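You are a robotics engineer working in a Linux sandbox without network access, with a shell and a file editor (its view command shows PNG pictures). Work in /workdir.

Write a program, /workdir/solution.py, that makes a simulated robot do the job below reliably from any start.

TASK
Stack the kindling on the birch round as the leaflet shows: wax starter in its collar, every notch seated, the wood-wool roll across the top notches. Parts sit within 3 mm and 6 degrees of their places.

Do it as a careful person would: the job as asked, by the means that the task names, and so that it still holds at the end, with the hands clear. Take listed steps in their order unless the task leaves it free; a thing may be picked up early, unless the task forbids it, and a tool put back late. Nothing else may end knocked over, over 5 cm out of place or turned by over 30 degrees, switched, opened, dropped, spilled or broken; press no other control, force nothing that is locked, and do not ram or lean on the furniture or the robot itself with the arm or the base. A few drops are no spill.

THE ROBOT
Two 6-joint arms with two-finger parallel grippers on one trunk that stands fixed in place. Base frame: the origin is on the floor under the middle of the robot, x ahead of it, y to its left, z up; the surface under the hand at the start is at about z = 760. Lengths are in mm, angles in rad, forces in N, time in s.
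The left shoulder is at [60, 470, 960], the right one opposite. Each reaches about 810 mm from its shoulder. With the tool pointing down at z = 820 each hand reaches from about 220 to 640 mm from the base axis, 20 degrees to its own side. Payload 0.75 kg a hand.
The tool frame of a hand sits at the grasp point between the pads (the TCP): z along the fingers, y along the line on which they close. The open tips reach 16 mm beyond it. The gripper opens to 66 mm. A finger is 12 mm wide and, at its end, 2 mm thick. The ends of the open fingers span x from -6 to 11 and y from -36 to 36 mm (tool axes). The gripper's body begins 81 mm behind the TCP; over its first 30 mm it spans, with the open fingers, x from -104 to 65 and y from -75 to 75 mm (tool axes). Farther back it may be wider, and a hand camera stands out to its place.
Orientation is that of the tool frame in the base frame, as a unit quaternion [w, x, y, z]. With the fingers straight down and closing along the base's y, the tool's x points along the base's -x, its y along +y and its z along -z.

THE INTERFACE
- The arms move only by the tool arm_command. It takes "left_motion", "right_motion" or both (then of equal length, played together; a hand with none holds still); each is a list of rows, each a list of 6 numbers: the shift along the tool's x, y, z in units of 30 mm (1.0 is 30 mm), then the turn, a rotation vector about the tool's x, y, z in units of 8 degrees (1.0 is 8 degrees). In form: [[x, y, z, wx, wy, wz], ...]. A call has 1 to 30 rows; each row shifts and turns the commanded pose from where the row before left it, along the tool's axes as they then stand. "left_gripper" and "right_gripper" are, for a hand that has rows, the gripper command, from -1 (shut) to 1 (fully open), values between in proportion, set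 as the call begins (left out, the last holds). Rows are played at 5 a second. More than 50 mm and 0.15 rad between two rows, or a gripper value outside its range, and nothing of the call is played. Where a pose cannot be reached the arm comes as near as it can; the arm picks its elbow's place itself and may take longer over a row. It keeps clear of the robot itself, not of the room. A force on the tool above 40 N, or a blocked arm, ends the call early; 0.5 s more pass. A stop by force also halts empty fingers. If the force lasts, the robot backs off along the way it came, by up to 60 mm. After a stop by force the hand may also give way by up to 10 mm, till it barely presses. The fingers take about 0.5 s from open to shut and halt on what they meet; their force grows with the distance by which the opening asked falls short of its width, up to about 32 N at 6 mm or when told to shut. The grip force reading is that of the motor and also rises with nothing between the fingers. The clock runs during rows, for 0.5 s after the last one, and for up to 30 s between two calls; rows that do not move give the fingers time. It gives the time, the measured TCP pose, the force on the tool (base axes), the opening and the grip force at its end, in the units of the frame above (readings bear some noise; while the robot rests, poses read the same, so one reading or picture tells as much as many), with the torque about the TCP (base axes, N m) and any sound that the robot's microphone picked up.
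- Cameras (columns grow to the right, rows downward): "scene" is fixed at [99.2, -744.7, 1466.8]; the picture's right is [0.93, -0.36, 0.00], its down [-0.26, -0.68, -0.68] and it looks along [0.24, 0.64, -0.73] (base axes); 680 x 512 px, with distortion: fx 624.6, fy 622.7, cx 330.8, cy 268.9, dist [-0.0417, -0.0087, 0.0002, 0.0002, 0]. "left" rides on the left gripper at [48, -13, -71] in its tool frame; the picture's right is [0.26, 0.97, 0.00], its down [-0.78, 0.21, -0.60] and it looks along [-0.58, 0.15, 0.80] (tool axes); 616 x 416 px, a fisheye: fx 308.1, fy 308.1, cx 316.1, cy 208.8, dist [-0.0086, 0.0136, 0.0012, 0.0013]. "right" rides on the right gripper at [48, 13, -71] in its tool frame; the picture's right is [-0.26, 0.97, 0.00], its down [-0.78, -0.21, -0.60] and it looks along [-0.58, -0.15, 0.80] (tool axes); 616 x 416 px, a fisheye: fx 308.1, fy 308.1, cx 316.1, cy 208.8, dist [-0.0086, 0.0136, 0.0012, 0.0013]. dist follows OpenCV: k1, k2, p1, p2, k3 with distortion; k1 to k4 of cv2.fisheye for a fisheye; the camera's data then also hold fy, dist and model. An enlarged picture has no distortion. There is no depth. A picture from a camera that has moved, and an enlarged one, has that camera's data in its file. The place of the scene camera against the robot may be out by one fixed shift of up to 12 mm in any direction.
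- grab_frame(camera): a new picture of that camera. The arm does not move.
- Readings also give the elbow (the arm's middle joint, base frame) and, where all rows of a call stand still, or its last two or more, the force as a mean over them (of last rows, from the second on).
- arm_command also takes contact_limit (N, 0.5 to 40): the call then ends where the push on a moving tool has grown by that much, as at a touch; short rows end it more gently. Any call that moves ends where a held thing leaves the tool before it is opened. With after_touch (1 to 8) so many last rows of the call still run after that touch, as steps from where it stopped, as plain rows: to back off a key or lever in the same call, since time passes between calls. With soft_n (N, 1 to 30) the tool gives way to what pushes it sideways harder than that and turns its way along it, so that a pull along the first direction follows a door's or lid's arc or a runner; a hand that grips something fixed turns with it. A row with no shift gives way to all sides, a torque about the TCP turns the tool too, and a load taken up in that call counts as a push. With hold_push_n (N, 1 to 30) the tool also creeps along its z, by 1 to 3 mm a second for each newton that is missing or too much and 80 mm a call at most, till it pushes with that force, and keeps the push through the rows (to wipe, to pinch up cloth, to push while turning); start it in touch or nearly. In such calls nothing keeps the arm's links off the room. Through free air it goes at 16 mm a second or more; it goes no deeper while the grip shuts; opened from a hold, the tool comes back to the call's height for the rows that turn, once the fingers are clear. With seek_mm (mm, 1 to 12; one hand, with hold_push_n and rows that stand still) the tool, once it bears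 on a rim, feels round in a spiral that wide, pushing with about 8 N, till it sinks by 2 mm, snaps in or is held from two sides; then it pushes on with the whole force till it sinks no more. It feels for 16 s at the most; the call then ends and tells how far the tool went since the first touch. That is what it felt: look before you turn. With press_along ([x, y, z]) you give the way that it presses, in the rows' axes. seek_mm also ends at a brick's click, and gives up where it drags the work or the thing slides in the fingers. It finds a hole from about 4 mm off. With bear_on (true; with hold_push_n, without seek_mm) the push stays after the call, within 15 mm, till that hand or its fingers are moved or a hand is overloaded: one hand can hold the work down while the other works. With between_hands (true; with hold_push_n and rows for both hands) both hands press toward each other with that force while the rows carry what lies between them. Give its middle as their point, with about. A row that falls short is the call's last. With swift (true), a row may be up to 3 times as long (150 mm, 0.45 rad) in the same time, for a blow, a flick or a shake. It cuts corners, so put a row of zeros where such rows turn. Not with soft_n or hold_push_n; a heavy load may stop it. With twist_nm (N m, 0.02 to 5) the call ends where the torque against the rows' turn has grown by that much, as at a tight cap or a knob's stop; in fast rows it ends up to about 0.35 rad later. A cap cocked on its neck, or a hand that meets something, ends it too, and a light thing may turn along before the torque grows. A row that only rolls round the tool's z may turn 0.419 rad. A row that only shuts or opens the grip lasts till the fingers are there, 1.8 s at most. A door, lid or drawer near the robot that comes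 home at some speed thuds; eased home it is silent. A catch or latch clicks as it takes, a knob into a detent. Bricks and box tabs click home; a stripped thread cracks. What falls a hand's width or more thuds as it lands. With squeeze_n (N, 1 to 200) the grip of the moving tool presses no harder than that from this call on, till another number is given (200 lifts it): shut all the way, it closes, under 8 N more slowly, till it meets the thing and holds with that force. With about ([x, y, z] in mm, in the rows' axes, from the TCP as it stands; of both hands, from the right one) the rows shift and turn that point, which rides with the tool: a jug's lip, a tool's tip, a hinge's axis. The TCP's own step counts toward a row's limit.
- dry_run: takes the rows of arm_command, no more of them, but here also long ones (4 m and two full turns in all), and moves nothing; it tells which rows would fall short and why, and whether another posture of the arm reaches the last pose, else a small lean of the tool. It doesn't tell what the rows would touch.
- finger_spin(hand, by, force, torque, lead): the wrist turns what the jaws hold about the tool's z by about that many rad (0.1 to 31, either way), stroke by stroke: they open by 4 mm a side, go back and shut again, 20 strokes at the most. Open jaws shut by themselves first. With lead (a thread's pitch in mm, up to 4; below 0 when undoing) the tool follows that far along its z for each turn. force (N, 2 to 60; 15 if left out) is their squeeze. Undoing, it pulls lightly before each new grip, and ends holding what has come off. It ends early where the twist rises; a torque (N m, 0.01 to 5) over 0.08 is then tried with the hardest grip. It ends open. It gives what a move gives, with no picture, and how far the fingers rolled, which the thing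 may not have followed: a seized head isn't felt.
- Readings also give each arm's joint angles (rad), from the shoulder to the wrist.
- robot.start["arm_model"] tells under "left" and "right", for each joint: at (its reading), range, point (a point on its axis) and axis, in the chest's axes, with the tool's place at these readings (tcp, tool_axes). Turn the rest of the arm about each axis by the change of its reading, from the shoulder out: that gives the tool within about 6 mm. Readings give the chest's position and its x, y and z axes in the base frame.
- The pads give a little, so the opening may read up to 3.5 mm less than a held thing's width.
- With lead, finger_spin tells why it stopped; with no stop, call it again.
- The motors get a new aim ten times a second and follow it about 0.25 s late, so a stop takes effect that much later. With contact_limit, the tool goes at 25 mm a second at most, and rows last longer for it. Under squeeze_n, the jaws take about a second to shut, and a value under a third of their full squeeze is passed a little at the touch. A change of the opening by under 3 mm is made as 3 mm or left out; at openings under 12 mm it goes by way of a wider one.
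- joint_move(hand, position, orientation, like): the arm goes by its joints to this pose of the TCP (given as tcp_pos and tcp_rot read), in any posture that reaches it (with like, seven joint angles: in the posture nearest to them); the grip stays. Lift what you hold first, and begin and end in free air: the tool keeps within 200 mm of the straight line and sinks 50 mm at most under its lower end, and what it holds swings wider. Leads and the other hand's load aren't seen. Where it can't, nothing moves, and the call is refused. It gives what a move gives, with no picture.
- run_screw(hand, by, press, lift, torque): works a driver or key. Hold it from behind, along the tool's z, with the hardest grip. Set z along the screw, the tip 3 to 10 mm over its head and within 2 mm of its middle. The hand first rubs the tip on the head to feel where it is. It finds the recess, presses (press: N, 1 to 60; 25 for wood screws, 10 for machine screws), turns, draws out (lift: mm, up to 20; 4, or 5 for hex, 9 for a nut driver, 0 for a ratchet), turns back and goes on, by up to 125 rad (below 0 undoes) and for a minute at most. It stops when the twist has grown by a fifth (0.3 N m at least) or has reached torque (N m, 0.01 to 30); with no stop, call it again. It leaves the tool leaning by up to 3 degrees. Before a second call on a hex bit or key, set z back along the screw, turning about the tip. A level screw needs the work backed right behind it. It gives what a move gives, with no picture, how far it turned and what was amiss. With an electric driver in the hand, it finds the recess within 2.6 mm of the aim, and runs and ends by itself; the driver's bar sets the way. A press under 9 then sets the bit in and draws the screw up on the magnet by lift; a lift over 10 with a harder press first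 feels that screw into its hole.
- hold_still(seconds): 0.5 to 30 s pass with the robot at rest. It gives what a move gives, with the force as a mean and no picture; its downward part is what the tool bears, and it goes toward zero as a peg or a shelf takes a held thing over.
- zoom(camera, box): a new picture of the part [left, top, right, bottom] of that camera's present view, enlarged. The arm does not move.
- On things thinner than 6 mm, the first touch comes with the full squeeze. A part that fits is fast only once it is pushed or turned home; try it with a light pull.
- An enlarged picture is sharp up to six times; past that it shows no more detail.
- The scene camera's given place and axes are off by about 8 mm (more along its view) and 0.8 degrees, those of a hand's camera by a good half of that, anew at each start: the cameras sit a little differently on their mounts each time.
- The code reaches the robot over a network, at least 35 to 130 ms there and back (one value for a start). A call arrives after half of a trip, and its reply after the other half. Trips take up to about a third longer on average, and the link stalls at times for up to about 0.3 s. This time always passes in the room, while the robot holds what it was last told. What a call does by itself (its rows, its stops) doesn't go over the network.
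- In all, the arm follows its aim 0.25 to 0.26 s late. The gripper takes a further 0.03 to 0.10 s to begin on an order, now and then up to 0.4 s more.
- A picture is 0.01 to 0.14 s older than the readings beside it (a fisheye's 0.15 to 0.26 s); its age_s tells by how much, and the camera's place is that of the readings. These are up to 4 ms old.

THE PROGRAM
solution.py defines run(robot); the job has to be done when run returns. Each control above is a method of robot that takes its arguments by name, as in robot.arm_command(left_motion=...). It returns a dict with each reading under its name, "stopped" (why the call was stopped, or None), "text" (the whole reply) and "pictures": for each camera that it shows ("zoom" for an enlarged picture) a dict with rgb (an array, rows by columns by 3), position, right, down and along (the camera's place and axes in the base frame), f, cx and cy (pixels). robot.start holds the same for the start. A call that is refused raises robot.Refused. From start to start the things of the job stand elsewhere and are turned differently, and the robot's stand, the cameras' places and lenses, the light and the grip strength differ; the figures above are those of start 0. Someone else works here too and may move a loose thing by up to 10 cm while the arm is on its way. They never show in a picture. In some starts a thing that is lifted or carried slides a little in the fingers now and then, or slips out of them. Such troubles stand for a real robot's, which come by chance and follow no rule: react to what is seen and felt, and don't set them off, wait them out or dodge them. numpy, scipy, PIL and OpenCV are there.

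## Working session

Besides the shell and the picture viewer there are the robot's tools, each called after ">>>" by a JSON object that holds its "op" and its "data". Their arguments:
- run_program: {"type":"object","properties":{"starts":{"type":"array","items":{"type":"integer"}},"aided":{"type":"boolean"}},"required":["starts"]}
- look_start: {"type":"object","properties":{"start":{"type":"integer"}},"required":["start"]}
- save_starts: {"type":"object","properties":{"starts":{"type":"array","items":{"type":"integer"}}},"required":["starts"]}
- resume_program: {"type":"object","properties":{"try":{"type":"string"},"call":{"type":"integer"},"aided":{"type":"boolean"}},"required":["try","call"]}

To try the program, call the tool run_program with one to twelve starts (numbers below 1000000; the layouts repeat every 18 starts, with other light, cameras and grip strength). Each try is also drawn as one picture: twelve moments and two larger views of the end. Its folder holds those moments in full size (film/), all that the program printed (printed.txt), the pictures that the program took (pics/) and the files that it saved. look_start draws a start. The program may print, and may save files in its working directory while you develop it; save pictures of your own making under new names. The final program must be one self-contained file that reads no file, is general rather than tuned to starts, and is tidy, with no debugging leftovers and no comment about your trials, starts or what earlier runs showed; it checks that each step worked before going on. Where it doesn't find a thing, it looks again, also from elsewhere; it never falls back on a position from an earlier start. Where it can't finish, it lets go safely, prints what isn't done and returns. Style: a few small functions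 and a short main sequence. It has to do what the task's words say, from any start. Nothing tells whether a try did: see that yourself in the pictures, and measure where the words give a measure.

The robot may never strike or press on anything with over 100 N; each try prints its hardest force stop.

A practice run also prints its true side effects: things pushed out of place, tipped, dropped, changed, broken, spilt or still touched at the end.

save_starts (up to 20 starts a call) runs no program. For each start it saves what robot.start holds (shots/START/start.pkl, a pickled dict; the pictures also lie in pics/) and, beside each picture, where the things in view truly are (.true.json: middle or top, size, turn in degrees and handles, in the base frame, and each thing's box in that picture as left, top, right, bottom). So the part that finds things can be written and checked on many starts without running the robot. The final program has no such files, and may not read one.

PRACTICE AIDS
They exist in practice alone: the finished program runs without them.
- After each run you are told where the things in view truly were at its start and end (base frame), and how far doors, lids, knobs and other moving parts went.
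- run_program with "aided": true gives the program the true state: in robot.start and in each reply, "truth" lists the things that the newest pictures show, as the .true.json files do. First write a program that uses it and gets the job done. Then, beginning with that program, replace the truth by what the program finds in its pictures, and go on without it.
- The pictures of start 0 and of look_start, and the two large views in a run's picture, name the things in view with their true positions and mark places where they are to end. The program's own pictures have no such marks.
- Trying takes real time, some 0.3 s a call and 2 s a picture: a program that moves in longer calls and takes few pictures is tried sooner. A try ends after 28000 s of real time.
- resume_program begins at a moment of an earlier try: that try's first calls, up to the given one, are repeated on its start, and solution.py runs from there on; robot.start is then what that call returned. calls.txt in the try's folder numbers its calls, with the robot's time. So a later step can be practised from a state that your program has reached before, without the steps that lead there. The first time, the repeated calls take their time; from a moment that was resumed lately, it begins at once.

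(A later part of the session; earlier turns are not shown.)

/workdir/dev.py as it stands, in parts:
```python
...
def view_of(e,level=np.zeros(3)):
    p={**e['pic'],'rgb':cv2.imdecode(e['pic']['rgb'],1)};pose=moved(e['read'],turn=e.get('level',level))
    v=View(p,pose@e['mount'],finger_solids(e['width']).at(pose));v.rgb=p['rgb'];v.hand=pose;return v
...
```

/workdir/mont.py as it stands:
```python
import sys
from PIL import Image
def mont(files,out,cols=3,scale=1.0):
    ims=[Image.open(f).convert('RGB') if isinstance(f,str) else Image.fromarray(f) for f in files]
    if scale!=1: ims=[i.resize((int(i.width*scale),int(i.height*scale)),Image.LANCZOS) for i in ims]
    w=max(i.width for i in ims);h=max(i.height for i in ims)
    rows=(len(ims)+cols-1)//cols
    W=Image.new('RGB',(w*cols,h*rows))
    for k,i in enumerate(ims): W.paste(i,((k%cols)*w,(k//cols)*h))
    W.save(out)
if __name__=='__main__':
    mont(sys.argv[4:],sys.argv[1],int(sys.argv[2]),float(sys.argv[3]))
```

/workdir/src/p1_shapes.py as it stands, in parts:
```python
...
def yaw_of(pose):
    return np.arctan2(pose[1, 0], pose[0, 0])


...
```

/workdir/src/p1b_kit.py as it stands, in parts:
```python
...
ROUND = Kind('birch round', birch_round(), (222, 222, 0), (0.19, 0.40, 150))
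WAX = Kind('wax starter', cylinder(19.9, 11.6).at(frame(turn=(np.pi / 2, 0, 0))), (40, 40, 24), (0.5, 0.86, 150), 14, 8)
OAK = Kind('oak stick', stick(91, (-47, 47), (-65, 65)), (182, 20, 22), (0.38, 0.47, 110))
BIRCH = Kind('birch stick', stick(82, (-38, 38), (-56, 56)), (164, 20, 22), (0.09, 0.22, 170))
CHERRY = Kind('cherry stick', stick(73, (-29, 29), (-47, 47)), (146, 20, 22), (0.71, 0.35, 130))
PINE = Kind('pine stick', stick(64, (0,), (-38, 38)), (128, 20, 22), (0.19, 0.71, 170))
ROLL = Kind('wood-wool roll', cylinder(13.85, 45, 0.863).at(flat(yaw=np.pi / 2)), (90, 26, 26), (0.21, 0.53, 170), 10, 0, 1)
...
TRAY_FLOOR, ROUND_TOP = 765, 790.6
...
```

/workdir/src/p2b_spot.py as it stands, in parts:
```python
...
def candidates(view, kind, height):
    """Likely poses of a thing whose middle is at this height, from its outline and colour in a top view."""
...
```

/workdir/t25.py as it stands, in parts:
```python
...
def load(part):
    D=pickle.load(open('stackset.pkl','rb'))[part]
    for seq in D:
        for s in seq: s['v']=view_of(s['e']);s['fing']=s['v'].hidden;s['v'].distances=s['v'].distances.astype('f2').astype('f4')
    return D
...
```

```bash
cd /workdir && ls runs | tail -12; grep -v -E 'misfit|track|held|mount' runs/020_start20/notes.txt | cut -c1-170 | awk '/cherry/||f{f=1;print}' | head -90
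```

```text
018_start10
018_start26
018_start27
018_start30
018_start34
018_start35
019_start21
019_start29
020_start19
020_start20
020_start23
020_start32
t270 c171 p44 STEP cherry stick
t280 c175 p45 recognise cherry stick 0 0.73 0.64 [354 -94 772 yaw 0 tilt 1.0]
t286 c180 p46 grasp error [0.5 0.4 3.0 -0.2 -0.1 0.3]
t289 c182 p46 width 19.40
t289 c185 p46 INJECT drop row 2 [360.9 -101.7 897.1]
t292 c185 p46 MOVE INJECTED drop [] [361 -102 897 yaw -180 tilt 171.5]
t292 c185 p46 MISHAP the right arm INJECTED drop
t296 c188 p47 recognise cherry stick 0 0.54 0.78 [358 -136 771 yaw -5 tilt 0.8]
t296 c188 p47 recognise cherry stick 0 0.32 0.39 [311 -130 753 yaw -5 tilt 2.0]
t296 c188 p47 recognise cherry stick 0 0.46 0.09 [297 -100 767 yaw -90 tilt 1.0]
t296 c188 p47 recognise cherry stick 0 0.24 0.55 [426 -148 750 yaw -4 tilt 0.8]
t296 c188 p47 recognise cherry stick 0 0.46 0.53 [357 -130 766 yaw -12 tilt 0.5]
t296 c188 p47 recognise cherry stick 0 0.27 0.00 [360 -111 767 yaw -5 tilt 0.6]
t296 c188 p47 recognise cherry stick 1 0.66 0.77 [358 -134 774 yaw -6 tilt 7.2]
t299 c190 p48 recognise cherry stick 0 0.57 0.59 [360 -138 784 yaw -6 tilt 0.2]
t299 c190 p48 recognise cherry stick 0 0.25 0.50 [419 -144 782 yaw -7 tilt 0.6]
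t299 c190 p48 recognise cherry stick 0 0.35 0.38 [364 -150 757 yaw 4 tilt 0.4]
t299 c190 p48 recognise cherry stick 0 0.48 0.45 [327 -134 782 yaw -6 tilt 0.3]
t299 c190 p48 recognise cherry stick 0 0.35 0.09 [422 -120 780 yaw 79 tilt 0.1]
t299 c190 p48 recognise cherry stick 0 0.66 0.66 [360 -138 772 yaw -6 tilt 6.1]
t306 c195 p49 grasp error [2.2 2.1 1.7 0.2 0.0 0.1]
t309 c197 p49 width 21.10
t309 c200 p49 INJECT drop row 3 [369.8 -147.9 896.1]
t313 c200 p49 MOVE INJECTED drop [] [370 -148 896 yaw 174 tilt 175.1]
t313 c200 p49 MISHAP the right arm INJECTED drop
t316 c203 p50 recognise cherry stick 0 0.67 0.53 [363 -137 784 yaw -3 tilt 0.4]
t323 c208 p51 grasp error [1.3 2.3 8.5 0.0 -0.4 0.1]
t324 c209 p51 MISHAP the fingers do not get down beside the cherry stick
t328 c212 p52 recognise cherry stick 0 0.60 0.59 [360 -135 784 yaw -3 tilt 0.6]
t328 c212 p52 recognise cherry stick 0 0.55 0.55 [392 -136 784 yaw -3 tilt 0.2]
t328 c212 p52 recognise cherry stick 0 0.50 0.27 [305 -132 785 yaw -3 tilt 0.4]
t328 c212 p52 recognise cherry stick 0 0.50 0.00 [369 -156 773 yaw -0 tilt 0.9]
t328 c212 p52 recognise cherry stick 0 0.40 0.12 [406 -187 788 yaw 81 tilt 0.5]
t328 c212 p52 recognise cherry stick 0 0.59 0.58 [361 -135 785 yaw -3 tilt 0.4]
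t328 c212 p52 recognise cherry stick 1 0.60 0.64 [359 -134 779 yaw -3 tilt 5.6]
t328 c212 p52 recognise cherry stick 1 0.46 0.55 [389 -136 786 yaw -3 tilt 1.8]
t328 c212 p52 recognise cherry stick 1 0.54 0.27 [305 -132 786 yaw -3 tilt 0.3]
t328 c212 p52 recognise cherry stick 1 0.46 0.01 [369 -156 767 yaw -0 tilt 3.0]
t328 c212 p52 recognise cherry stick 1 0.44 0.12 [398 -186 796 yaw 80 tilt 3.1]
t328 c212 p52 recognise cherry stick 1 0.63 0.58 [361 -135 785 yaw -3 tilt 0.5]
t337 c216 p53 recognise cherry stick 0 0.92 0.63 [368 461 777 yaw -3 tilt 2.5]
t344 c221 p54 grasp error [1.2 0.0 -0.2 0.1 0.3 -0.2]
t346 c223 p54 width 19.20
t358 c231 p57 landed 0 [0.5 -0.7 -0.4 0.4 -0.8 0.7] [0.3 0.1] [-1.0 0.8 0.4 0.8 -0.1 0.5 0.1 0.2 0.2 0.0]
t362 c234 p58 check cherry stick 0.97 [0.3 -0.7 0.0 -0.0 -0.0 -0.0] 0.35
t362 c234 p58 STEP cherry stick
t370 c237 p59 recognise cherry stick 0 0.62 0.62 [363 -134 772 yaw -3 tilt 2.8]
t370 c237 p59 recognise cherry stick 0 0.37 0.33 [307 -132 772 yaw -3 tilt 2.8]
t370 c237 p59 recognise cherry stick 0 0.44 0.39 [418 -138 767 yaw -3 tilt 1.2]
t370 c237 p59 recognise cherry stick 0 0.37 0.14 [350 -97 769 yaw -92 tilt 0.3]
t370 c237 p59 recognise cherry stick 0 0.46 0.27 [285 -123 766 yaw -10 tilt 0.8]
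t370 c237 p59 recognise cherry stick 0 0.21 0.02 [402 -109 779 yaw -3 tilt 1.1]
t370 c237 p59 recognise cherry stick 1 0.61 0.62 [363 -134 772 yaw -3 tilt 4.0]
t370 c237 p59 recognise cherry stick 1 0.63 0.32 [306 -131 773 yaw -3 tilt 4.0]
t370 c237 p59 recognise cherry stick 1 0.41 0.43 [429 -145 735 yaw -5 tilt 9.4]
t370 c237 p59 recognise cherry stick 1 0.34 0.18 [340 -98 765 yaw -92 tilt 22.0]
t370 c237 p59 recognise cherry stick 1 0.54 0.27 [285 -123 766 yaw -11 tilt 4.4]
t370 c237 p59 recognise cherry stick 1 0.29 0.02 [404 -109 775 yaw -3 tilt 3.2]
t380 c241 p60 recognise cherry stick 0 0.36 0.08 [359 555 766 yaw 2 tilt 1.2]
t380 c241 p60 recognise cherry stick 0 0.41 0.04 [437 555 771 yaw 2 tilt 0.5]
t380 c241 p60 recognise cherry stick 0 0.04 0.05 [407 597 760 yaw 3 tilt 0.5]
t380 c241 p60 recognise cherry stick 0 0.93 0.01 [391 351 774 yaw -4 tilt 0.8]
t383 c243 p61 recognise cherry stick 0 0.63 0.02 [404 350 777 yaw -3 tilt 0.6]
t383 c243 p61 recognise cherry stick 0 0.49 0.01 [348 353 776 yaw -3 tilt 0.5]
t383 c243 p61 recognise cherry stick 0 0.18 0.00 [272 357 779 yaw -3 tilt 0.3]
t383 c243 p61 recognise cherry stick 0 0.32 0.07 [582 407 764 yaw -84 tilt 0.4]
t383 c243 p61 recognise cherry stick 0 0.38 0.06 [459 332 772 yaw -85 tilt 0.3]
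t383 c243 p61 recognise cherry stick 0 0.33 0.01 [386 351 770 yaw -3 tilt 1.9]
t383 c243 p61 recognise cherry stick 1 0.50 0.02 [402 350 779 yaw -3 tilt 4.9]
t383 c243 p61 recognise cherry stick 1 0.29 0.01 [343 353 778 yaw -3 tilt 4.3]
t383 c243 p61 recognise cherry stick 1 0.09 0.00 [272 356 783 yaw -3 tilt 5.1]
t383 c243 p61 recognise cherry stick 1 0.36 0.08 [621 406 740 yaw -86 tilt 0.6]
t383 c243 p61 recognise cherry stick 1 0.18 0.10 [508 336 726 yaw -89 tilt 4.9]
t383 c243 p61 recognise cherry stick 1 0.35 0.01 [385 351 772 yaw -3 tilt 4.5]
t391 c246 p62 recognise cherry stick 0 0.50 0.90 [359 -138 768 yaw -3 tilt 1.0]
t391 c246 p62 recognise cherry stick 0 0.40 0.61 [321 -139 761 yaw 1 tilt 0.5]
t391 c246 p62 recognise cherry stick 0 0.28 0.56 [407 -138 775 yaw -3 tilt 0.8]
t391 c246 p62 recognise cherry stick 0 0.45 0.37 [288 -127 763 yaw -12 tilt 0.7]
t391 c246 p62 recognise cherry stick 0 0.53 0.09 [192 -125 777 yaw -92 tilt 1.7]
t391 c246 p62 recognise cherry stick 0 0.19 0.01 [285 -107 782 yaw -2 tilt 0.2]
t391 c246 p62 recognise cherry stick 1 0.60 0.90 [353 -135 774 yaw -4 tilt 7.2]
t391 c246 p62 recognise cherry stick 1 0.50 0.39 [323 -135 750 yaw -3 tilt 6.8]
t391 c246 p62 recognise cherry stick 1 0.56 0.70 [426 -142 762 yaw -9 tilt 23.5]
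t391 c246 p62 recognise cherry stick 1 0.47 0.40 [309 -133 750 yaw -13 tilt 18.1]
t391 c246 p62 recognise cherry stick 1 0.71 0.06 [200 -104 838 yaw -93 tilt 11.2]
t391 c246 p62 recognise cherry stick 1 0.16 0.01 [286 -107 784 yaw -2 tilt 3.2]
t420 c262 p69 recognise cherry stick 0 0.66 0.56 [362 -138 767 yaw -3 tilt 2.3]
t423 c265 p70 MISHAP the cherry stick is no longer where it was
t428 c268 p71 recognise cherry stick 0 0.66 0.59 [362 -135 779 yaw -3 tilt 0.5]
t434 c273 p72 grasp error [1.7 -0.2 0.4 -0.0 -0.2 -0.0]
```

```bash
cd /workdir && grep -v -E 'misfit|track|held|mount' runs/020_start32/notes.txt | cut -c1-170 | awk '{split($5,a," "); if ($4!="recognise" || $8+0.3*($9>0.5?0.5:$9)>0.8) print}' | head -90
```

```text
t34 c15 p5 STEP wax starter
t38 c17 p6 recognise birch round 0 0.88 0.79 [447 -125 788 yaw 7 tilt 1.0]
t41 c19 p7 recognise wax starter 0 0.94 0.62 [397 54 775 yaw -0 tilt 0.8]
t48 c24 p8 grasp error [2.7 1.2 3.5 0.0 -0.4 0.0]
t51 c26 p8 width 38.50
t62 c34 p11 landed 0 [0.2 -0.8 0.2 0.2 -0.7 0.0] [0.0 0.0] []
t65 c37 p12 check wax starter 0.95 [0.5 -0.0 -0.0 0.0 -0.0 -0.0] -0.16
t65 c37 p12 STEP oak stick
t71 c40 p13 recognise oak stick 0 0.87 0.63 [421 -463 776 yaw 1 tilt 0.7]
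t78 c45 p14 grasp error [0.2 -0.3 -0.7 -0.2 -0.1 -0.1]
t81 c47 p14 width 19.40
t94 c56 p17 landed 0 [0.1 -0.3 -0.1 0.1 -0.3 0.1] [0.0 -0.1] [0.4 0.2]
t98 c59 p18 check oak stick 0.87 [0.3 -0.3 0.0 -0.0 -0.0 -0.1] 0.13
t98 c59 p18 STEP oak stick
t105 c62 p19 recognise oak stick 0 0.97 0.54 [442 271 775 yaw -3 tilt 1.8]
t112 c67 p20 grasp error [0.8 0.3 0.4 0.1 0.0 -0.1]
t114 c69 p20 width 19.10
t136 c79 p22 recognise oak stick 0 0.80 0.85 [120 2 841 yaw -90 tilt 0.3]
t143 c84 p23 grasp error [-0.4 1.1 0.5 0.1 0.2 0.1]
t145 c86 p23 width 19.40
t145 c89 p23 INJECT drop row 3 [177.4 -2.9 891.0]
t150 c89 p23 MOVE INJECTED drop [] [177 -3 891 yaw -104 tilt 179.6]
t150 c89 p23 MISHAP the right arm INJECTED drop
t249 c136 p42 recognise oak stick 1 0.69 0.54 [598 467 790 yaw -91 tilt 1.8]
t267 c142 p45 MISHAP no oak stick is to be found
t325 c166 p55 recognise oak stick 1 0.70 0.90 [583 500 794 yaw -19 tilt 25.1]
t394 c194 p67 recognise oak stick 1 0.70 0.42 [485 316 737 yaw -3 tilt 5.1]
t399 c197 p68 MISHAP the oak stick is no longer where it was
t508 c243 p88 MOVE stopped in row 18 (left hand): the force on the tool passed its limit at 44 N (the readings are from after the stop); the commanded pose is now the mea
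t508 c243 p88 MISHAP the left arm stopped in row 18 (left hand): the force on the tool passed its limit at 44 N (the readings are from after the stop); the commanded pose
t512 c245 p89 recognise oak stick 0 0.71 0.48 [405 710 776 yaw -2 tilt 0.5]
t622 c293 p110 recognise oak stick 1 0.68 0.67 [637 484 760 yaw 88 tilt 5.5]
t627 c295 p111 MISHAP no oak stick is to be found
t633 c297 p112 recognise oak stick 0 0.70 0.51 [429 712 775 yaw -0 tilt 1.0]
t748 c347 p133 MISHAP no oak stick is to be found
t754 c349 p134 recognise oak stick 0 0.69 0.47 [436 702 787 yaw -0 tilt 0.9]
t872 c399 p155 MISHAP no oak stick is to be found
t883 c403 p157 recognise oak stick 0 0.66 0.51 [453 722 760 yaw 0 tilt 0.3]
t990 c449 p177 MISHAP no oak stick is to be found
```

```bash
cd /workdir && grep -n -E 'MISHAP|MOVE|SOUND|grasp|width' runs/020_start20/notes.txt | awk -F' ' '{t=substr($1,index($1,"t")+1)+0; if (t>430) print}' | cut -c1-260 | head -40; echo; grep -B12 -A3 'MOVE stopped' runs/020_start20/notes.txt | cut -c1-150,380-600 | head -60
```

```text
230:t434 c273 p72 grasp error [1.7 -0.2 0.4 -0.0 -0.2 -0.0]
231:t437 c275 p72 width 21.10
233:t441 c278 p72 MOVE INJECTED drop [] [370 -138 895 yaw 177 tilt 169.0]
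234:t441 c278 p72 MISHAP the right arm INJECTED drop
345:t551 c331 p95 MISHAP no cherry stick is to be found
455:t651 c379 p117 MISHAP no cherry stick is to be found
489:t672 c390 p122 MISHAP the cherry stick is no longer where it was
492:t680 c396 p124 MISHAP the cherry stick is no longer where it was
500:t692 c404 p126 MOVE stopped in row 3 (right hand): the force on the tool passed its limit at 44 N (the readings are from after the stop); the commanded pose is now the measured one [] [373 -213 805 yaw 179 tilt 163.5]
501:t692 c404 p126 MISHAP the right arm stopped in row 3 (right hand): the force on the tool passed its limit at 44 N (the readings are from after the stop); the commanded pose is now the measured one
504:t702 c412 p128 MOVE stopped in row 3 (right hand): the force on the tool passed its limit at 42 N (the readings are from after the stop); the commanded pose is now the measured one [] [375 -204 806 yaw 177 tilt 162.5]
505:t702 c412 p128 MISHAP the right arm stopped in row 3 (right hand): the force on the tool passed its limit at 42 N (the readings are from after the stop); the commanded pose is now the measured one

t672 c390 p122 track 0.47 [-1.6 -7.8 0.7 -0.5 -0.4 -0.3]
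t672 c390 p122 MISHAP the cherry stick is no longer where it was
t676 c393 p123 recognise cherry stick 0 0.70 0.56 [368 -212 768 yaw -2 tilt 0.4]
t680 c396 p124 track 0.45 [-0.8 -0.7 -2.9 0.0 -0.1 -0.8]
t680 c396 p124 MISHAP the cherry stick is no longer where it was
t684 c399 p125 recognise cherry stick 0 0.64 0.56 [369 -210 777 yaw -2 tilt 0.6]
t684 c399 p125 recognise cherry stick 0 0.23 0.53 [428 -214 768 yaw -9 tilt 0.8]
t684 c399 p125 recognise cherry stick 0 0.25 0.24 [317 -373 774 yaw -24 tilt 0.9]
t684 c399 p125 recognise cherry stick 0 0.35 0.31 [360 -407 767 yaw -37 tilt 0.4]
t684 c399 p125 recognise cherry stick 0 0.39 0.37 [334 -336 769 yaw -91 tilt 0.1]
t684 c399 p125 recognise cherry stick 0 0.66 0.56 [369 -210 777 yaw -2 tilt 0.6]
t688 c402 p126 track 0.57 [0.4 -7.4 -6.8 -2.7 -0.3 -0.2]
t692 c404 p126 MOVE stopped in row 3 (right hand): the force on the tool passed its limit at 44 N (the readings are from after the stop); the commande
t692 c404 p126 MISHAP the right arm stopped in row 3 (right hand): the force on the tool passed its limit at 44 N (the readings are from after the sto
t695 c407 p127 recognise cherry stick 0 0.66 0.57 [369 -202 774 yaw -2 tilt 0.4]
t699 c410 p128 track 0.65 [1.8 -5.6 -2.6 -1.5 0.2 -1.9]
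t702 c412 p128 MOVE stopped in row 3 (right hand): the force on the tool passed its limit at 42 N (the readings are from after the stop); the commande
t702 c412 p128 MISHAP the right arm stopped in row 3 (right hand): the force on the tool passed its limit at 42 N (the readings are from after the sto
```

```bash
cd /workdir && grep -B4 -A3 'MOVE stopped' runs/020_start32/notes.txt | cut -c1-700; sed -n 236,246p runs/020_start32/calls.txt | cut -c1-300; cat show.py show2.py dev.py | head -70
```

```text
t502 c242 p88 recognise oak stick 1 0.27 0.53 [475 651 788 yaw 84 tilt 16.4]
t502 c242 p88 recognise oak stick 1 0.50 0.49 [503 737 742 yaw -1 tilt 1.7]
t502 c242 p88 recognise oak stick 1 0.25 0.43 [438 683 743 yaw -84 tilt 18.0]
t502 c242 p88 recognise oak stick 1 0.35 0.48 [477 692 733 yaw -88 tilt 11.2]
t508 c243 p88 MOVE stopped in row 18 (left hand): the force on the tool passed its limit at 44 N (the readings are from after the stop); the commanded pose is now the measured one [] [540 629 881 yaw 179 tilt 177.7]
t508 c243 p88 MISHAP the left arm stopped in row 18 (left hand): the force on the tool passed its limit at 44 N (the readings are from after the stop); the commanded pose is now the measured one
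t512 c245 p89 recognise oak stick 0 0.41 0.67 [456 573 774 yaw 0 tilt 2.0]
t512 c245 p89 recognise oak stick 0 0.24 0.76 [445 591 779 yaw 5 tilt 0.3]
236 489.0 s arm_command
237 489.1 s zoom
238 493.2 s arm_command
239 495.7 s arm_command
240 495.8 s zoom
241 502.0 s arm_command
242 502.1 s zoom
243 508.1 s arm_command
244 511.9 s arm_command
245 512.0 s zoom
246 516.9 s arm_command
import sys,pickle,cv2,numpy as np
from mont import mont
def pics(run,idx,fits=True):
    L=pickle.load(open(f'runs/{run}/log.pkl','rb'));out=[]
    for i in idx:
        e=L[i];im=cv2.imdecode(e['pic']['rgb'],1)
        for f in e.get('fits',[]) if fits else []:
            for p,h in zip(f['px'],f['hit']): cv2.circle(im,tuple(int(x) for x in p*16),16,(0,90,255) if h else (255,0,255),-1,cv2.LINE_AA,4)
        cv2.putText(im,f'{run} p{i%len(L)} {e["side"]} z{e["read"][2,3]:.0f}',(5,608),0,.6,(0,255,255),2);out.append(im)
    return out
if __name__=='__main__':
    a=sys.argv[1:];fits='-n' not in a;a=[x for x in a if x!='-n']
    mont(sum([pics(r,eval(i),fits) for r,i in zip(a[::2],a[1::2])],[]),'pics/m1.png',3)
import sys,pickle,cv2,numpy as np
L=pickle.load(open(f'runs/{sys.argv[1]}/log.pkl','rb'));ims=[]
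for i in eval(sys.argv[2]):
    e=L[i];im=cv2.resize(cv2.imdecode(e['pic']['rgb'],1),None,fx=1.6,fy=1.6,interpolation=cv2.INTER_CUBIC)[:680].copy()
    for f in e['fits']:
        for p,h in zip((f['px']+.5)*1.6-.5,f['hit']): cv2.circle(im,tuple(int(x) for x in p*16),16,(0,90,255) if h else (255,0,255),-1,cv2.LINE_AA,4)
    cv2.putText(im,f'p{i}',(5,670),0,.8,(0,255,255),2);ims.append(im)
cv2.imwrite('pics/m1.png',np.vstack([np.hstack(ims[k:k+2]) for k in range(0,len(ims),2)])[...,::-1])
import pickle,time,glob,json,re,os
for f in ('p1_shapes','p1b_kit','p2_vision','p2b_spot','p3_arm','p4_job'): exec(compile(open(f'/workdir/src/{f}.py').read(),f'/workdir/src/{f}.py','exec'))
from mont import mont
np.set_printoptions(precision=2,suppress=True,linewidth=200)
LAST={}
def DEBUG_FIT(view,pose,points,hit,shares): LAST.update(px=view.project(put(pose,points)),hit=hit,shares=shares)
def view_of(e,level=np.zeros(3)):
    p={**e['pic'],'rgb':cv2.imdecode(e['pic']['rgb'],1)};pose=moved(e['read'],turn=e.get('level',level))
    v=View(p,pose@e['mount'],finger_solids(e['width']).at(pose));v.rgb=p['rgb'];v.hand=pose;return v
def draw(v,im=None,info=None):
    im=v.rgb.copy() if im is None else im;info=info or LAST
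    for p,h in zip(info['px'],info['hit']): cv2.circle(im,tuple(int(x) for x in p*16),16,(0,90,255) if h else (255,0,255),-1,cv2.LINE_AA,4)
    return im
def truth(s):
    out=[]
    for f in glob.glob(f'shots/{s%18}/pics/*.true.json'):
        for t in json.load(open(f))['things']:
            if not any(t['centre']==o['centre'] for o in out): out.append(t)
    return out
def DEBUG_NOTE(*a): pass
```

```bash
cd /workdir && python show.py 020_start32 "[88,89,42]" 020_start20 "[47,126,128]" -n
```

```text
(no output)
```

View /workdir/pics/m1.png

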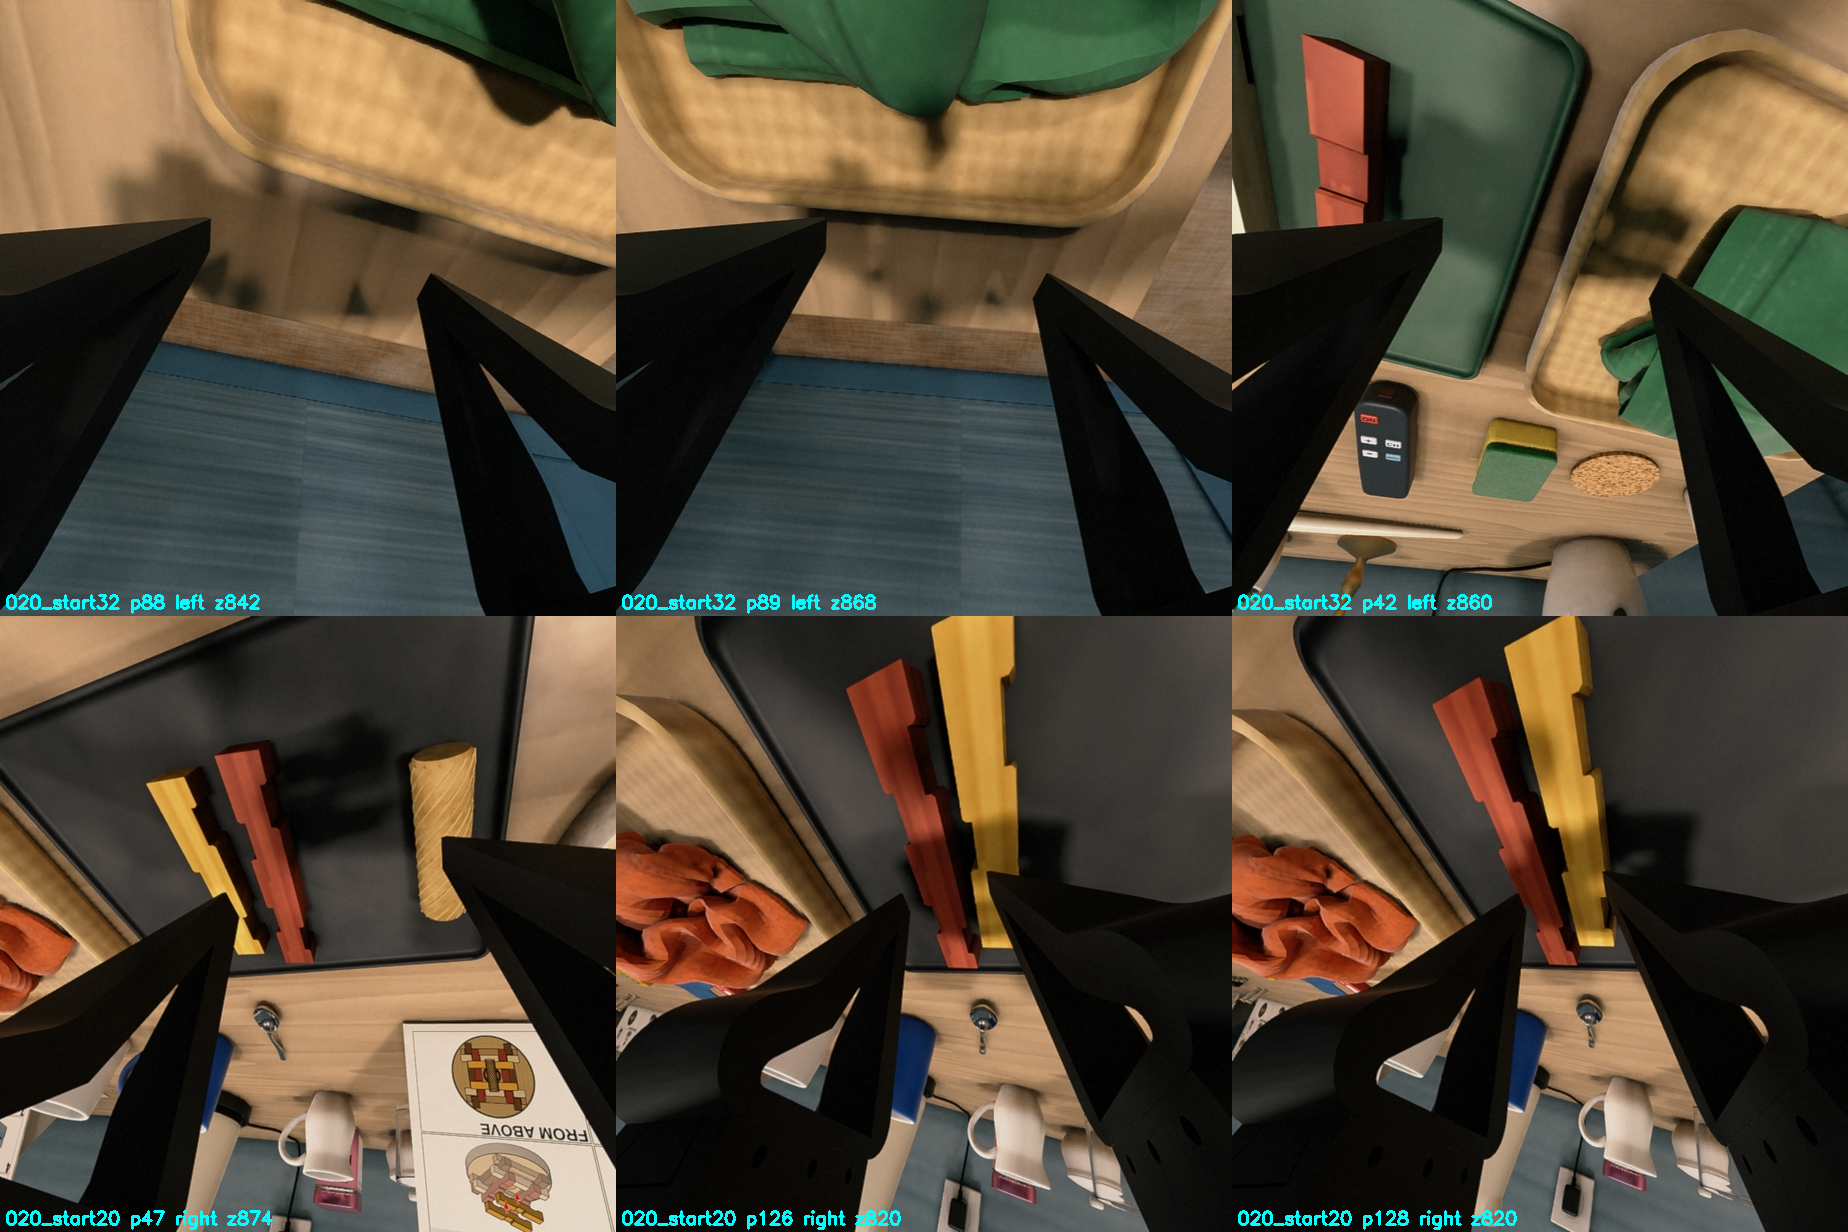

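```bash
cd /workdir && ls runs/*/log.pkl | wc -l; ls -d runs/01[0-9]* runs/020* | tr '\n' ' '; python - <<'E'
import pickle
L=pickle.load(open('runs/018_start26/log.pkl','rb'))
e=L[3];print(e.keys());print([ (t.get('name'),t.get('centre'),t.get('size')) for t in e['truth']][:40]); print(e['truth'][0])
E
cat t27.py | head -30
```

```text
47
runs/010_start0 runs/010_start13 runs/011_start0 runs/011_start1 runs/011_start13 runs/011_start3 runs/012_start0 runs/012_start1 runs/013_start0 runs/013_start11 runs/013_start2 runs/013_start4 runs/013_start5 runs/013_start6 runs/014_start0 runs/014_start10 runs/014_start11 runs/014_start14 runs/014_start15 runs/014_start7 runs/015_start0 runs/015_start7 runs/016_start0 runs/016_start10 runs/016_start26 runs/016_start27 runs/016_start30 runs/016_start34 runs/017_start0 runs/018_start10 runs/018_start26 runs/018_start27 runs/018_start30 runs/018_start34 runs/018_start35 runs/019_start21 runs/019_start29 runs/020_start19 runs/020_start20 runs/020_start23 runs/020_start32 dict_keys(['side', 'pic', 'read', 'level', 'mount', 'width', 'fits', 'truth', 't', 'call', 'F'])
[('birch round', [391.0, 239.0, 784.0], [228.0, 228.0, 48.0]), ('notched oak stick', [370.0, 618.0, 776.0], [182.0, 20.0, 22.0]), ('notched oak stick', [364.0, -114.0, 776.0], [182.0, 20.0, 22.0]), ('notched birch stick', [358.0, -167.0, 776.0], [164.0, 20.0, 22.0]), ('notched birch stick', [370.0, 512.0, 776.0], [164.0, 20.0, 22.0]), ('notched cherry stick', [370.0, 565.0, 776.0], [146.0, 20.0, 22.0]), ('notched cherry stick', [377.0, -9.0, 776.0], [146.0, 20.0, 22.0]), ('notched pine stick', [371.0, -62.0, 776.0], [128.0, 20.0, 22.0]), ('notched pine stick', [370.0, 459.0, 776.0], [128.0, 20.0, 22.0]), ('wax starter', [340.0, 403.0, 777.0], [40.0, 40.0, 24.0]), ('wood-wool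 roll', [384.0, 45.0, 779.0], [27.0, 90.0, 27.0]), ('orange t-shirt', [366.0, -376.0, 803.0], None), ('green kindling tray', [370.0, 510.0, 765.0], [280.0, 215.0, 11.0]), ('flat t-shirt basket', [380.0, -365.0, 775.0], [275.0, 230.0, 30.0]), ('mug', [600.0, -420.0, 807.0], [116.0, 78.0, 95.0]), ('remote power key', [550.0, 572.0, 784.0], None)]
{'name': 'birch round', 'centre': [391.0, 239.0, 784.0], 'size': [228.0, 228.0, 48.0], 'yaw': -90.0, 'tilt': 0, 'foot_top_z': [760.0, 808.0]}
from dev import *
import sys
class A: tilt_doubt=3
class R: start=None
for run in ('019_start21','019_start29'):
    L=pickle.load(open(f'runs/{run}/log.pkl','rb'));N=open(f'runs/{run}/notes.txt').read().split('\n');n=-1;seen=set();todo=[]
    for l in N:
        if ' STEP ' in l: n+=1
        if 'INJECT round' in l and n: todo.append((n,int(l.split()[2][1:])))
    for n,p0 in todo:
        job=Job.__new__(Job);job.shifts=np.zeros((n,2));job.base=None
        for p in range(p0+1,p0+11):
            e=L[p];v=view_of(e);T=[t for t in e['truth'] if t['name']=='birch round']
            if not T or norm(np.array(T[0]['centre'][:2])-e['read'][:2,3])>170: continue
            if e['width']<40: v.hidden+=STEPS[n][0].shape.at(e['fits'][0]['pose'])
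            c=np.array(T[0]['centre'][:2]);G=job.guesses(v,ROUND,ROUND_TOP);d=[norm(g[:2,3]-c) for s,g in G];k=int(np.argmin(np.array(d)>15))
            r=recognise(A,v,ROUND,job.stack,G) if p<p0+4 else None
            print(run,n,p,'hand off',(e['read'][:2,3]-c).round(),'rank',k,'d %.0f'%d[k],None if r is None else (r[:2,3]-c).round(),flush=True)
```

View /workdir/start0/pics/000_scene.png

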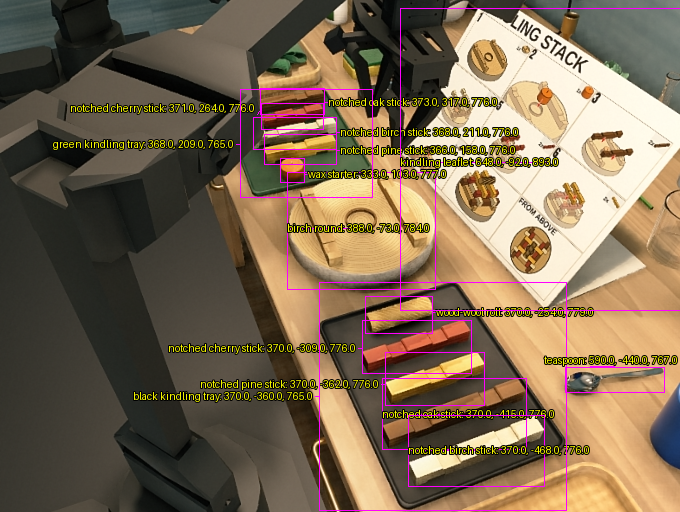

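```bash
cd /workdir && cat > t28.py <<'E'
from dev import *
import sys
KINDS=[ROUND,WAX,OAK,BIRCH,CHERRY,PINE,ROLL]
rows=[]
for run in sorted(glob.glob('runs/01[3-9]*')+glob.glob('runs/020*')):
    if not os.path.exists(run+'/log.pkl'): continue
    L=pickle.load(open(run+'/log.pkl','rb'))
    if len(L)<8 or L[0].get('truth') is None: continue
    T={}
    for e in L[:6]:
        for t in e['truth']: T[(t['name'],tuple(t['centre']))]=t
    for p,e in enumerate(L[:6]):
        if e['mount'] is None: continue
        v=view_of(e)
        for kind in KINDS:
            C=[np.array(t['centre'][:2]) for t in T.values() if t['name'].endswith(kind.name)]
            for s,g in candidates(v,kind,ROUND_TOP if kind is ROUND else TRAY_FLOOR+kind.size[2]/2):
                d=[norm(c-g[:2,3]) for c in C];k=int(np.argmin(d)) if d else -1
                rows.append((run[5:],p,kind.name,float(s),float(min(d,default=999)),k,*g[:2,3],np.degrees(yaw_of(g))))
    print(run,flush=True) if 0 else None
pickle.dump(rows,open('hintstat.pkl','wb'))
E
OMP_NUM_THREADS=1 timeout 570 python t28.py; python - <<'E'
import pickle,numpy as np,collections
R=pickle.load(open('/workdir/hintstat.pkl','rb'))
for kind in dict.fromkeys(r[2] for r in R):
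    best=collections.defaultdict(float)
    for r in R:
        if r[2]==kind and r[4]<40: best[r[0],r[5]]=max(best[r[0],r[5]],r[3])
    far=collections.defaultdict(float)
    for r in R:
        if r[2]==kind and r[4]>110: far[r[0]]=max(far[r[0]],r[3])
    print(kind,len(best),'true',np.percentile(list(best.values()),[0,5,25,50,100]).round(2),'false max/run',np.percentile(list(far.values()),[0,50,75,95,100]).round(2))
E
```

```text
birch round 31 true [0.94 0.98 1.06 1.08 1.19] false max/run [0.69 0.74 0.77 0.81 0.85]
wax starter 31 true [1.29 1.33 1.39 1.43 1.57] false max/run [0.89 0.93 0.95 0.97 0.98]
oak stick 62 true [0.9  1.02 1.15 1.2  1.32] false max/run [0.83 0.9  0.93 0.95 0.99]
birch stick 62 true [0.93 1.03 1.12 1.18 1.33] false max/run [0.79 0.87 0.91 0.94 0.95]
cherry stick 62 true [1.04 1.16 1.26 1.29 1.36] false max/run [0.68 0.75 0.8  0.82 0.84]
pine stick 62 true [1.04 1.07 1.18 1.22 1.3 ] false max/run [0.75 0.82 0.84 0.97 1.  ]
wood-wool roll 31 true [1.33 1.35 1.38 1.42 1.48] false max/run [1.06 1.16 1.19 1.24 1.28]
```

```bash
cd /workdir && python - <<'E'
import glob,re,numpy as np,collections
acc=collections.defaultdict(list);tr=collections.defaultdict(list)
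for f in sorted(glob.glob('runs/01[5-9]*/notes.txt')+['runs/020_start23/notes.txt']):
    N=open(f).read().split('\n');last=None
    for i,l in enumerate(N):
        m=re.match(r't\d+ c\d+ p\d+ recognise ([a-z\- ]+?) (?:([01]) )?([\d.]+) ([\d.]+) \[',l)
        if m:
            s,c=float(m[3]),float(m[4])
            if s+0.3*min(c,.5)>0.8: acc[m[1]].append((s,c,f[5:-10],l.split()[2]));last=m[1]
        m=re.match(r't\d+ c\d+ p\d+ track ([\d.]+)',l)
        if m and i+1<len(N) and 'grasp error' in N[i+1]: tr[last].append(float(m[1]))
for k,v in acc.items():
    print(k,len(v),'share',np.percentile([a[0] for a in v],[0,5,25,50]).round(2),'colour',np.percentile([a[1] for a in v],[0,5,25,50]).round(2),'track',np.percentile(tr[k] or [0],[0,5,25,50]).round(2), sorted(v)[:3])
E
```

```text
birch round 22 share [0.66 0.72 0.81 0.86] colour [0.22 0.22 0.61 0.77] track [0. 0. 0. 0.] [(0.66, 0.54, '019_start29', 'p19'), (0.71, 0.33, '019_start29', 'p75'), (0.81, 0.79, '018_start35', 'p6')]
wax starter 12 share [0.88 0.9  0.94 0.98] colour [0.28 0.31 0.46 0.68] track [0.9  0.91 0.96 0.97] [(0.88, 0.83, '017_start0', 'p7'), (0.91, 0.55, '019_start21', 'p7'), (0.92, 0.93, '019_start29', 'p24')]
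oak stick 32 share [0.88 0.88 0.93 0.98] colour [0.36 0.44 0.56 0.6 ] track [0.78 0.84 0.9  0.96] [(0.88, 0.6, '018_start27', 'p19'), (0.88, 0.6, '019_start21', 'p37'), (0.88, 0.68, '019_start29', 'p45')]
birch stick 35 share [0.67 0.79 0.88 0.94] colour [0.51 0.57 0.62 0.7 ] track [0.62 0.78 0.94 0.98] [(0.67, 0.63, '019_start29', 'p54'), (0.7, 0.64, '018_start10', 'p34'), (0.83, 0.51, '019_start29', 'p51')]
cherry stick 32 share [0.86 0.88 0.92 0.96] colour [0.53 0.55 0.58 0.66] track [0.8  0.84 0.92 0.95] [(0.86, 0.59, '019_start29', 'p99'), (0.88, 0.55, '020_start23', 'p47'), (0.88, 0.57, '018_start26', 'p43')]
pine stick 32 share [0.69 0.81 0.94 0.97] colour [0.24 0.34 0.45 0.54] track [0.7  0.82 0.95 0.97] [(0.69, 0.37, '018_start26', 'p61'), (0.78, 0.53, '017_start0', 'p64'), (0.83, 0.54, '018_start27', 'p64')]
wood-wool roll 19 share [0.82 0.9  0.94 0.96] colour [0.36 0.4  0.62 0.66] track [0.88 0.9  0.93 0.96] [(0.82, 0.41, '020_start23', 'p92'), (0.91, 0.83, '020_start23', 'p93'), (0.92, 0.64, '020_start23', 'p84')]
```

```bash
cd /workdir && python - <<'E'
import glob,json,numpy as np,pickle
rows={}
def add(s,t):
    top=(t.get('foot_top_z') or [0,0])[1]
    if not top and t.get('centre'): top=2*t['centre'][2]-760
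    if top>835 and t.get('centre'):
        sz=t.get('size') or [0,0,0]
        rows[(s,t['name'])]=(t['centre'][0]-max(sz[:2])/2*(t['name']!='kindling leaflet'),s,t['name'],t['centre'],sz,top)
for s in range(18):
    for f in glob.glob(f'shots/{s}/pics/*.true.json'):
        for t in json.load(open(f))['things']: add(s,t)
for r in sorted(rows.values())[:26]: print(r[1:])
print([r[1:] for r in rows.values() if r[1]==14])
P=[]
for s in range(18):
    for f in glob.glob(f'shots/{s}/pics/*.true.json'):
        for t in json.load(open(f))['things']:
            if any(k in t['name'] for k in('stick','wax','wool','birch round')) and t.get('centre'): P.append((t['name'],*t['centre']))
for k in('stick','wax','wool','birch round'):
    A=np.array([p[1:] for p in P if k in p[0] and ('notched' in p[0] or k!='stick')]);print(k,A.min(0),A.max(0))
print([(t['name'],t['centre'],t.get('size'),t.get('foot_top_z'),t.get('yaw')) for t in json.load(open('shots/0/pics/000_scene.true.json'))['things'] if 'leaflet' in t['name']])
E
```

```text
(8, 'orange t-shirt', [366.0, -376.0, 803.0], [0, 0, 0], 846.0)
(8, 'mug', [600.0, -260.0, 807.0], [116.0, 78.0, 95.0], 855.0)
(10, 'mug', [600.0, -560.0, 807.0], [116.0, 78.0, 95.0], 855.0)
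(12, 'kindling leaflet', [615.0, 116.0, 893.0], [420.0, 193.0, 265.0], 1025.0)
(4, 'kindling leaflet', [632.0, 153.0, 893.0], [420.0, 193.0, 265.0], 1025.0)
(0, 'kindling leaflet', [648.0, -92.0, 893.0], [420.0, 193.0, 265.0], 1025.0)
(7, 'kindling leaflet', [649.0, 111.0, 893.0], [420.0, 193.0, 265.0], 1025.0)
(15, 'kindling leaflet', [649.0, -60.0, 893.0], [420.0, 193.0, 265.0], 1025.0)
(1, 'kindling leaflet', [656.0, 128.0, 893.0], [420.0, 193.0, 265.0], 1025.0)
(13, 'kindling leaflet', [657.0, 183.0, 893.0], [420.0, 193.0, 265.0], 1025.0)
(6, 'kindling leaflet', [662.0, 261.0, 893.0], [420.0, 193.0, 265.0], 1025.0)
(9, 'kindling leaflet', [663.0, 112.0, 893.0], [420.0, 193.0, 265.0], 1025.0)
(16, 'kindling leaflet', [664.0, 211.0, 893.0], [420.0, 193.0, 265.0], 1025.0)
(11, 'kindling leaflet', [687.0, -81.0, 893.0], [420.0, 193.0, 265.0], 1025.0)
(14, 'kindling leaflet', [706.0, -140.0, 893.0], [420.0, 193.0, 265.0], 1025.0)
(17, 'kindling leaflet', [712.0, 124.0, 893.0], [420.0, 193.0, 265.0], 1025.0)
(3, 'kindling leaflet', [725.0, 133.0, 893.0], [420.0, 193.0, 265.0], 1025.0)
[(14, 'kindling leaflet', [706.0, -140.0, 893.0], [420.0, 193.0, 265.0], 1025.0)]
stick [ 348. -521.  776.] [470. 618. 776.]
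wax [322.  53. 777.] [440. 405. 777.]
wool [ 347. -307.  779.] [468.  54. 779.]
birch round [ 373. -123.  784.] [476. 238. 784.]
[('kindling leaflet', [648.0, -92.0, 893.0], [420.0, 193.0, 265.0], [760.0, 1025.0], -85.0)]
```

```bash
cd /workdir && python - <<'E'
import pickle,numpy as np
L=pickle.load(open('runs/020_start32/log.pkl','rb'))
seen={}
for e in L[80:95]:
    for t in e['truth']:
        if t.get('centre') and t['centre'][1]>380: seen[t['name']]=(t['centre'],t.get('size'),t.get('foot_top_z'))
for k,v in seen.items(): print(k,v)
print(L[88]['read'].round(2),L[89]['read'].round(2))
E
grep -E 'p8[78] ' runs/020_start32/notes.txt | cut -c1-120 | tail -26
```

```text
green shorts ([441.0, 484.0, 792.0], None, None)
flat shorts basket ([427.0, 471.0, 775.0], [275.0, 230.0, 30.0], [760.0, 790.0])
coaster ([670.0, 470.0, 763.0], [100.0, 100.0, 6.0], [760.0, 766.0])
table lamp switch ([836.0, 540.0, 852.0], None, None)
[[ 1.000e-02 -1.000e+00  2.000e-02  4.835e+02]
 [-1.000e+00 -1.000e-02  1.000e-02  6.248e+02]
 [-1.000e-02 -2.000e-02 -1.000e+00  8.425e+02]
 [ 0.000e+00  0.000e+00  0.000e+00  1.000e+00]] [[-2.000e-01 -9.800e-01  7.000e-02  4.030e+02]
 [-9.800e-01  2.000e-01 -0.000e+00  6.043e+02]
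 [-1.000e-02 -7.000e-02 -1.000e+00  8.682e+02]
 [ 0.000e+00  0.000e+00  0.000e+00  1.000e+00]]
t496 c240 p87 recognise oak stick 0 0.49 0.61 [622 480 771 yaw -90 tilt 1.2]
t496 c240 p87 recognise oak stick 0 0.53 0.55 [455 363 773 yaw -0 tilt 0.8]
t496 c240 p87 recognise oak stick 0 0.36 0.51 [438 324 790 yaw 0 tilt 1.0]
t496 c240 p87 recognise oak stick 0 0.33 0.23 [355 370 790 yaw -96 tilt 0.8]
t496 c240 p87 recognise oak stick 0 0.29 0.43 [346 432 775 yaw -85 tilt 0.4]
t496 c240 p87 recognise oak stick 0 0.34 0.51 [438 325 790 yaw 0 tilt 1.2]
t496 c240 p87 recognise oak stick 1 0.59 0.60 [617 476 775 yaw -89 tilt 1.3]
t496 c240 p87 recognise oak stick 1 0.45 0.46 [459 358 794 yaw -0 tilt 7.5]
t496 c240 p87 recognise oak stick 1 0.52 0.55 [457 319 761 yaw -5 tilt 23.1]
t496 c240 p87 recognise oak stick 1 0.35 0.20 [355 371 794 yaw -96 tilt 7.3]
t496 c240 p87 recognise oak stick 1 0.30 0.49 [345 431 783 yaw -87 tilt 13.0]
t496 c240 p87 recognise oak stick 1 0.48 0.52 [430 325 780 yaw 0 tilt 6.2]
t502 c242 p88 recognise oak stick 0 0.23 0.72 [446 595 769 yaw 3 tilt 0.6]
t502 c242 p88 recognise oak stick 0 0.22 0.58 [450 573 768 yaw 0 tilt 0.8]
t502 c242 p88 recognise oak stick 0 0.23 0.46 [469 652 776 yaw 78 tilt 0.5]
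t502 c242 p88 recognise oak stick 0 0.46 0.44 [504 718 763 yaw -2 tilt 0.4]
t502 c242 p88 recognise oak stick 0 0.16 0.43 [446 657 776 yaw -88 tilt 1.0]
t502 c242 p88 recognise oak stick 0 0.12 0.46 [479 660 772 yaw -90 tilt 0.6]
t502 c242 p88 recognise oak stick 1 0.13 0.75 [442 597 763 yaw 3 tilt 9.9]
t502 c242 p88 recognise oak stick 1 0.27 0.61 [445 572 765 yaw 1 tilt 11.0]
t502 c242 p88 recognise oak stick 1 0.27 0.53 [475 651 788 yaw 84 tilt 16.4]
t502 c242 p88 recognise oak stick 1 0.50 0.49 [503 737 742 yaw -1 tilt 1.7]
t502 c242 p88 recognise oak stick 1 0.25 0.43 [438 683 743 yaw -84 tilt 18.0]
t502 c242 p88 recognise oak stick 1 0.35 0.48 [477 692 733 yaw -88 tilt 11.2]
t508 c243 p88 MOVE stopped in row 18 (left hand): the force on the tool passed its limit at 44 N (the readings are from 
t508 c243 p88 MISHAP the left arm stopped in row 18 (left hand): the force on the tool passed its limit at 44 N (the rea
```

```bash
cd /workdir && python show.py 020_start32 "[84,85,86,87,0,1]" -n; ls runs/020_start32 runs/020_start32/film; python - <<'E'
import pickle
L=pickle.load(open('/workdir/runs/020_start32/log.pkl','rb'))
for i in (84,85,86,87,0,1): print(i,L[i]['side'],L[i]['read'][:3,3].round(),L[i]['read'][:2,0].round(2))
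E
```

```text
runs/020_start32:
calls.txt
film
film.png
log.pkl
notes.txt
pics
printed.txt
solution.py

runs/020_start32/film:
00_0s.png
01_43s.png
02_77s.png
03_102s.png
04_145s.png
05_220s.png
06_310s.png
07_442s.png
08_616s.png
09_728s.png
10_860s.png
11_996s.png
84 right [ 428. -479. 1002.] [-1. -0.]
85 right [ 428. -281. 1008.] [-1. -0.]
86 right [ 429.  -79. 1014.] [-1.   -0.01]
87 left [387. 345. 850.] [-1.   -0.01]
0 left [326. 480. 995.] [-1.  0.]
1 left [326. 282. 999.] [-1.  0.]
```

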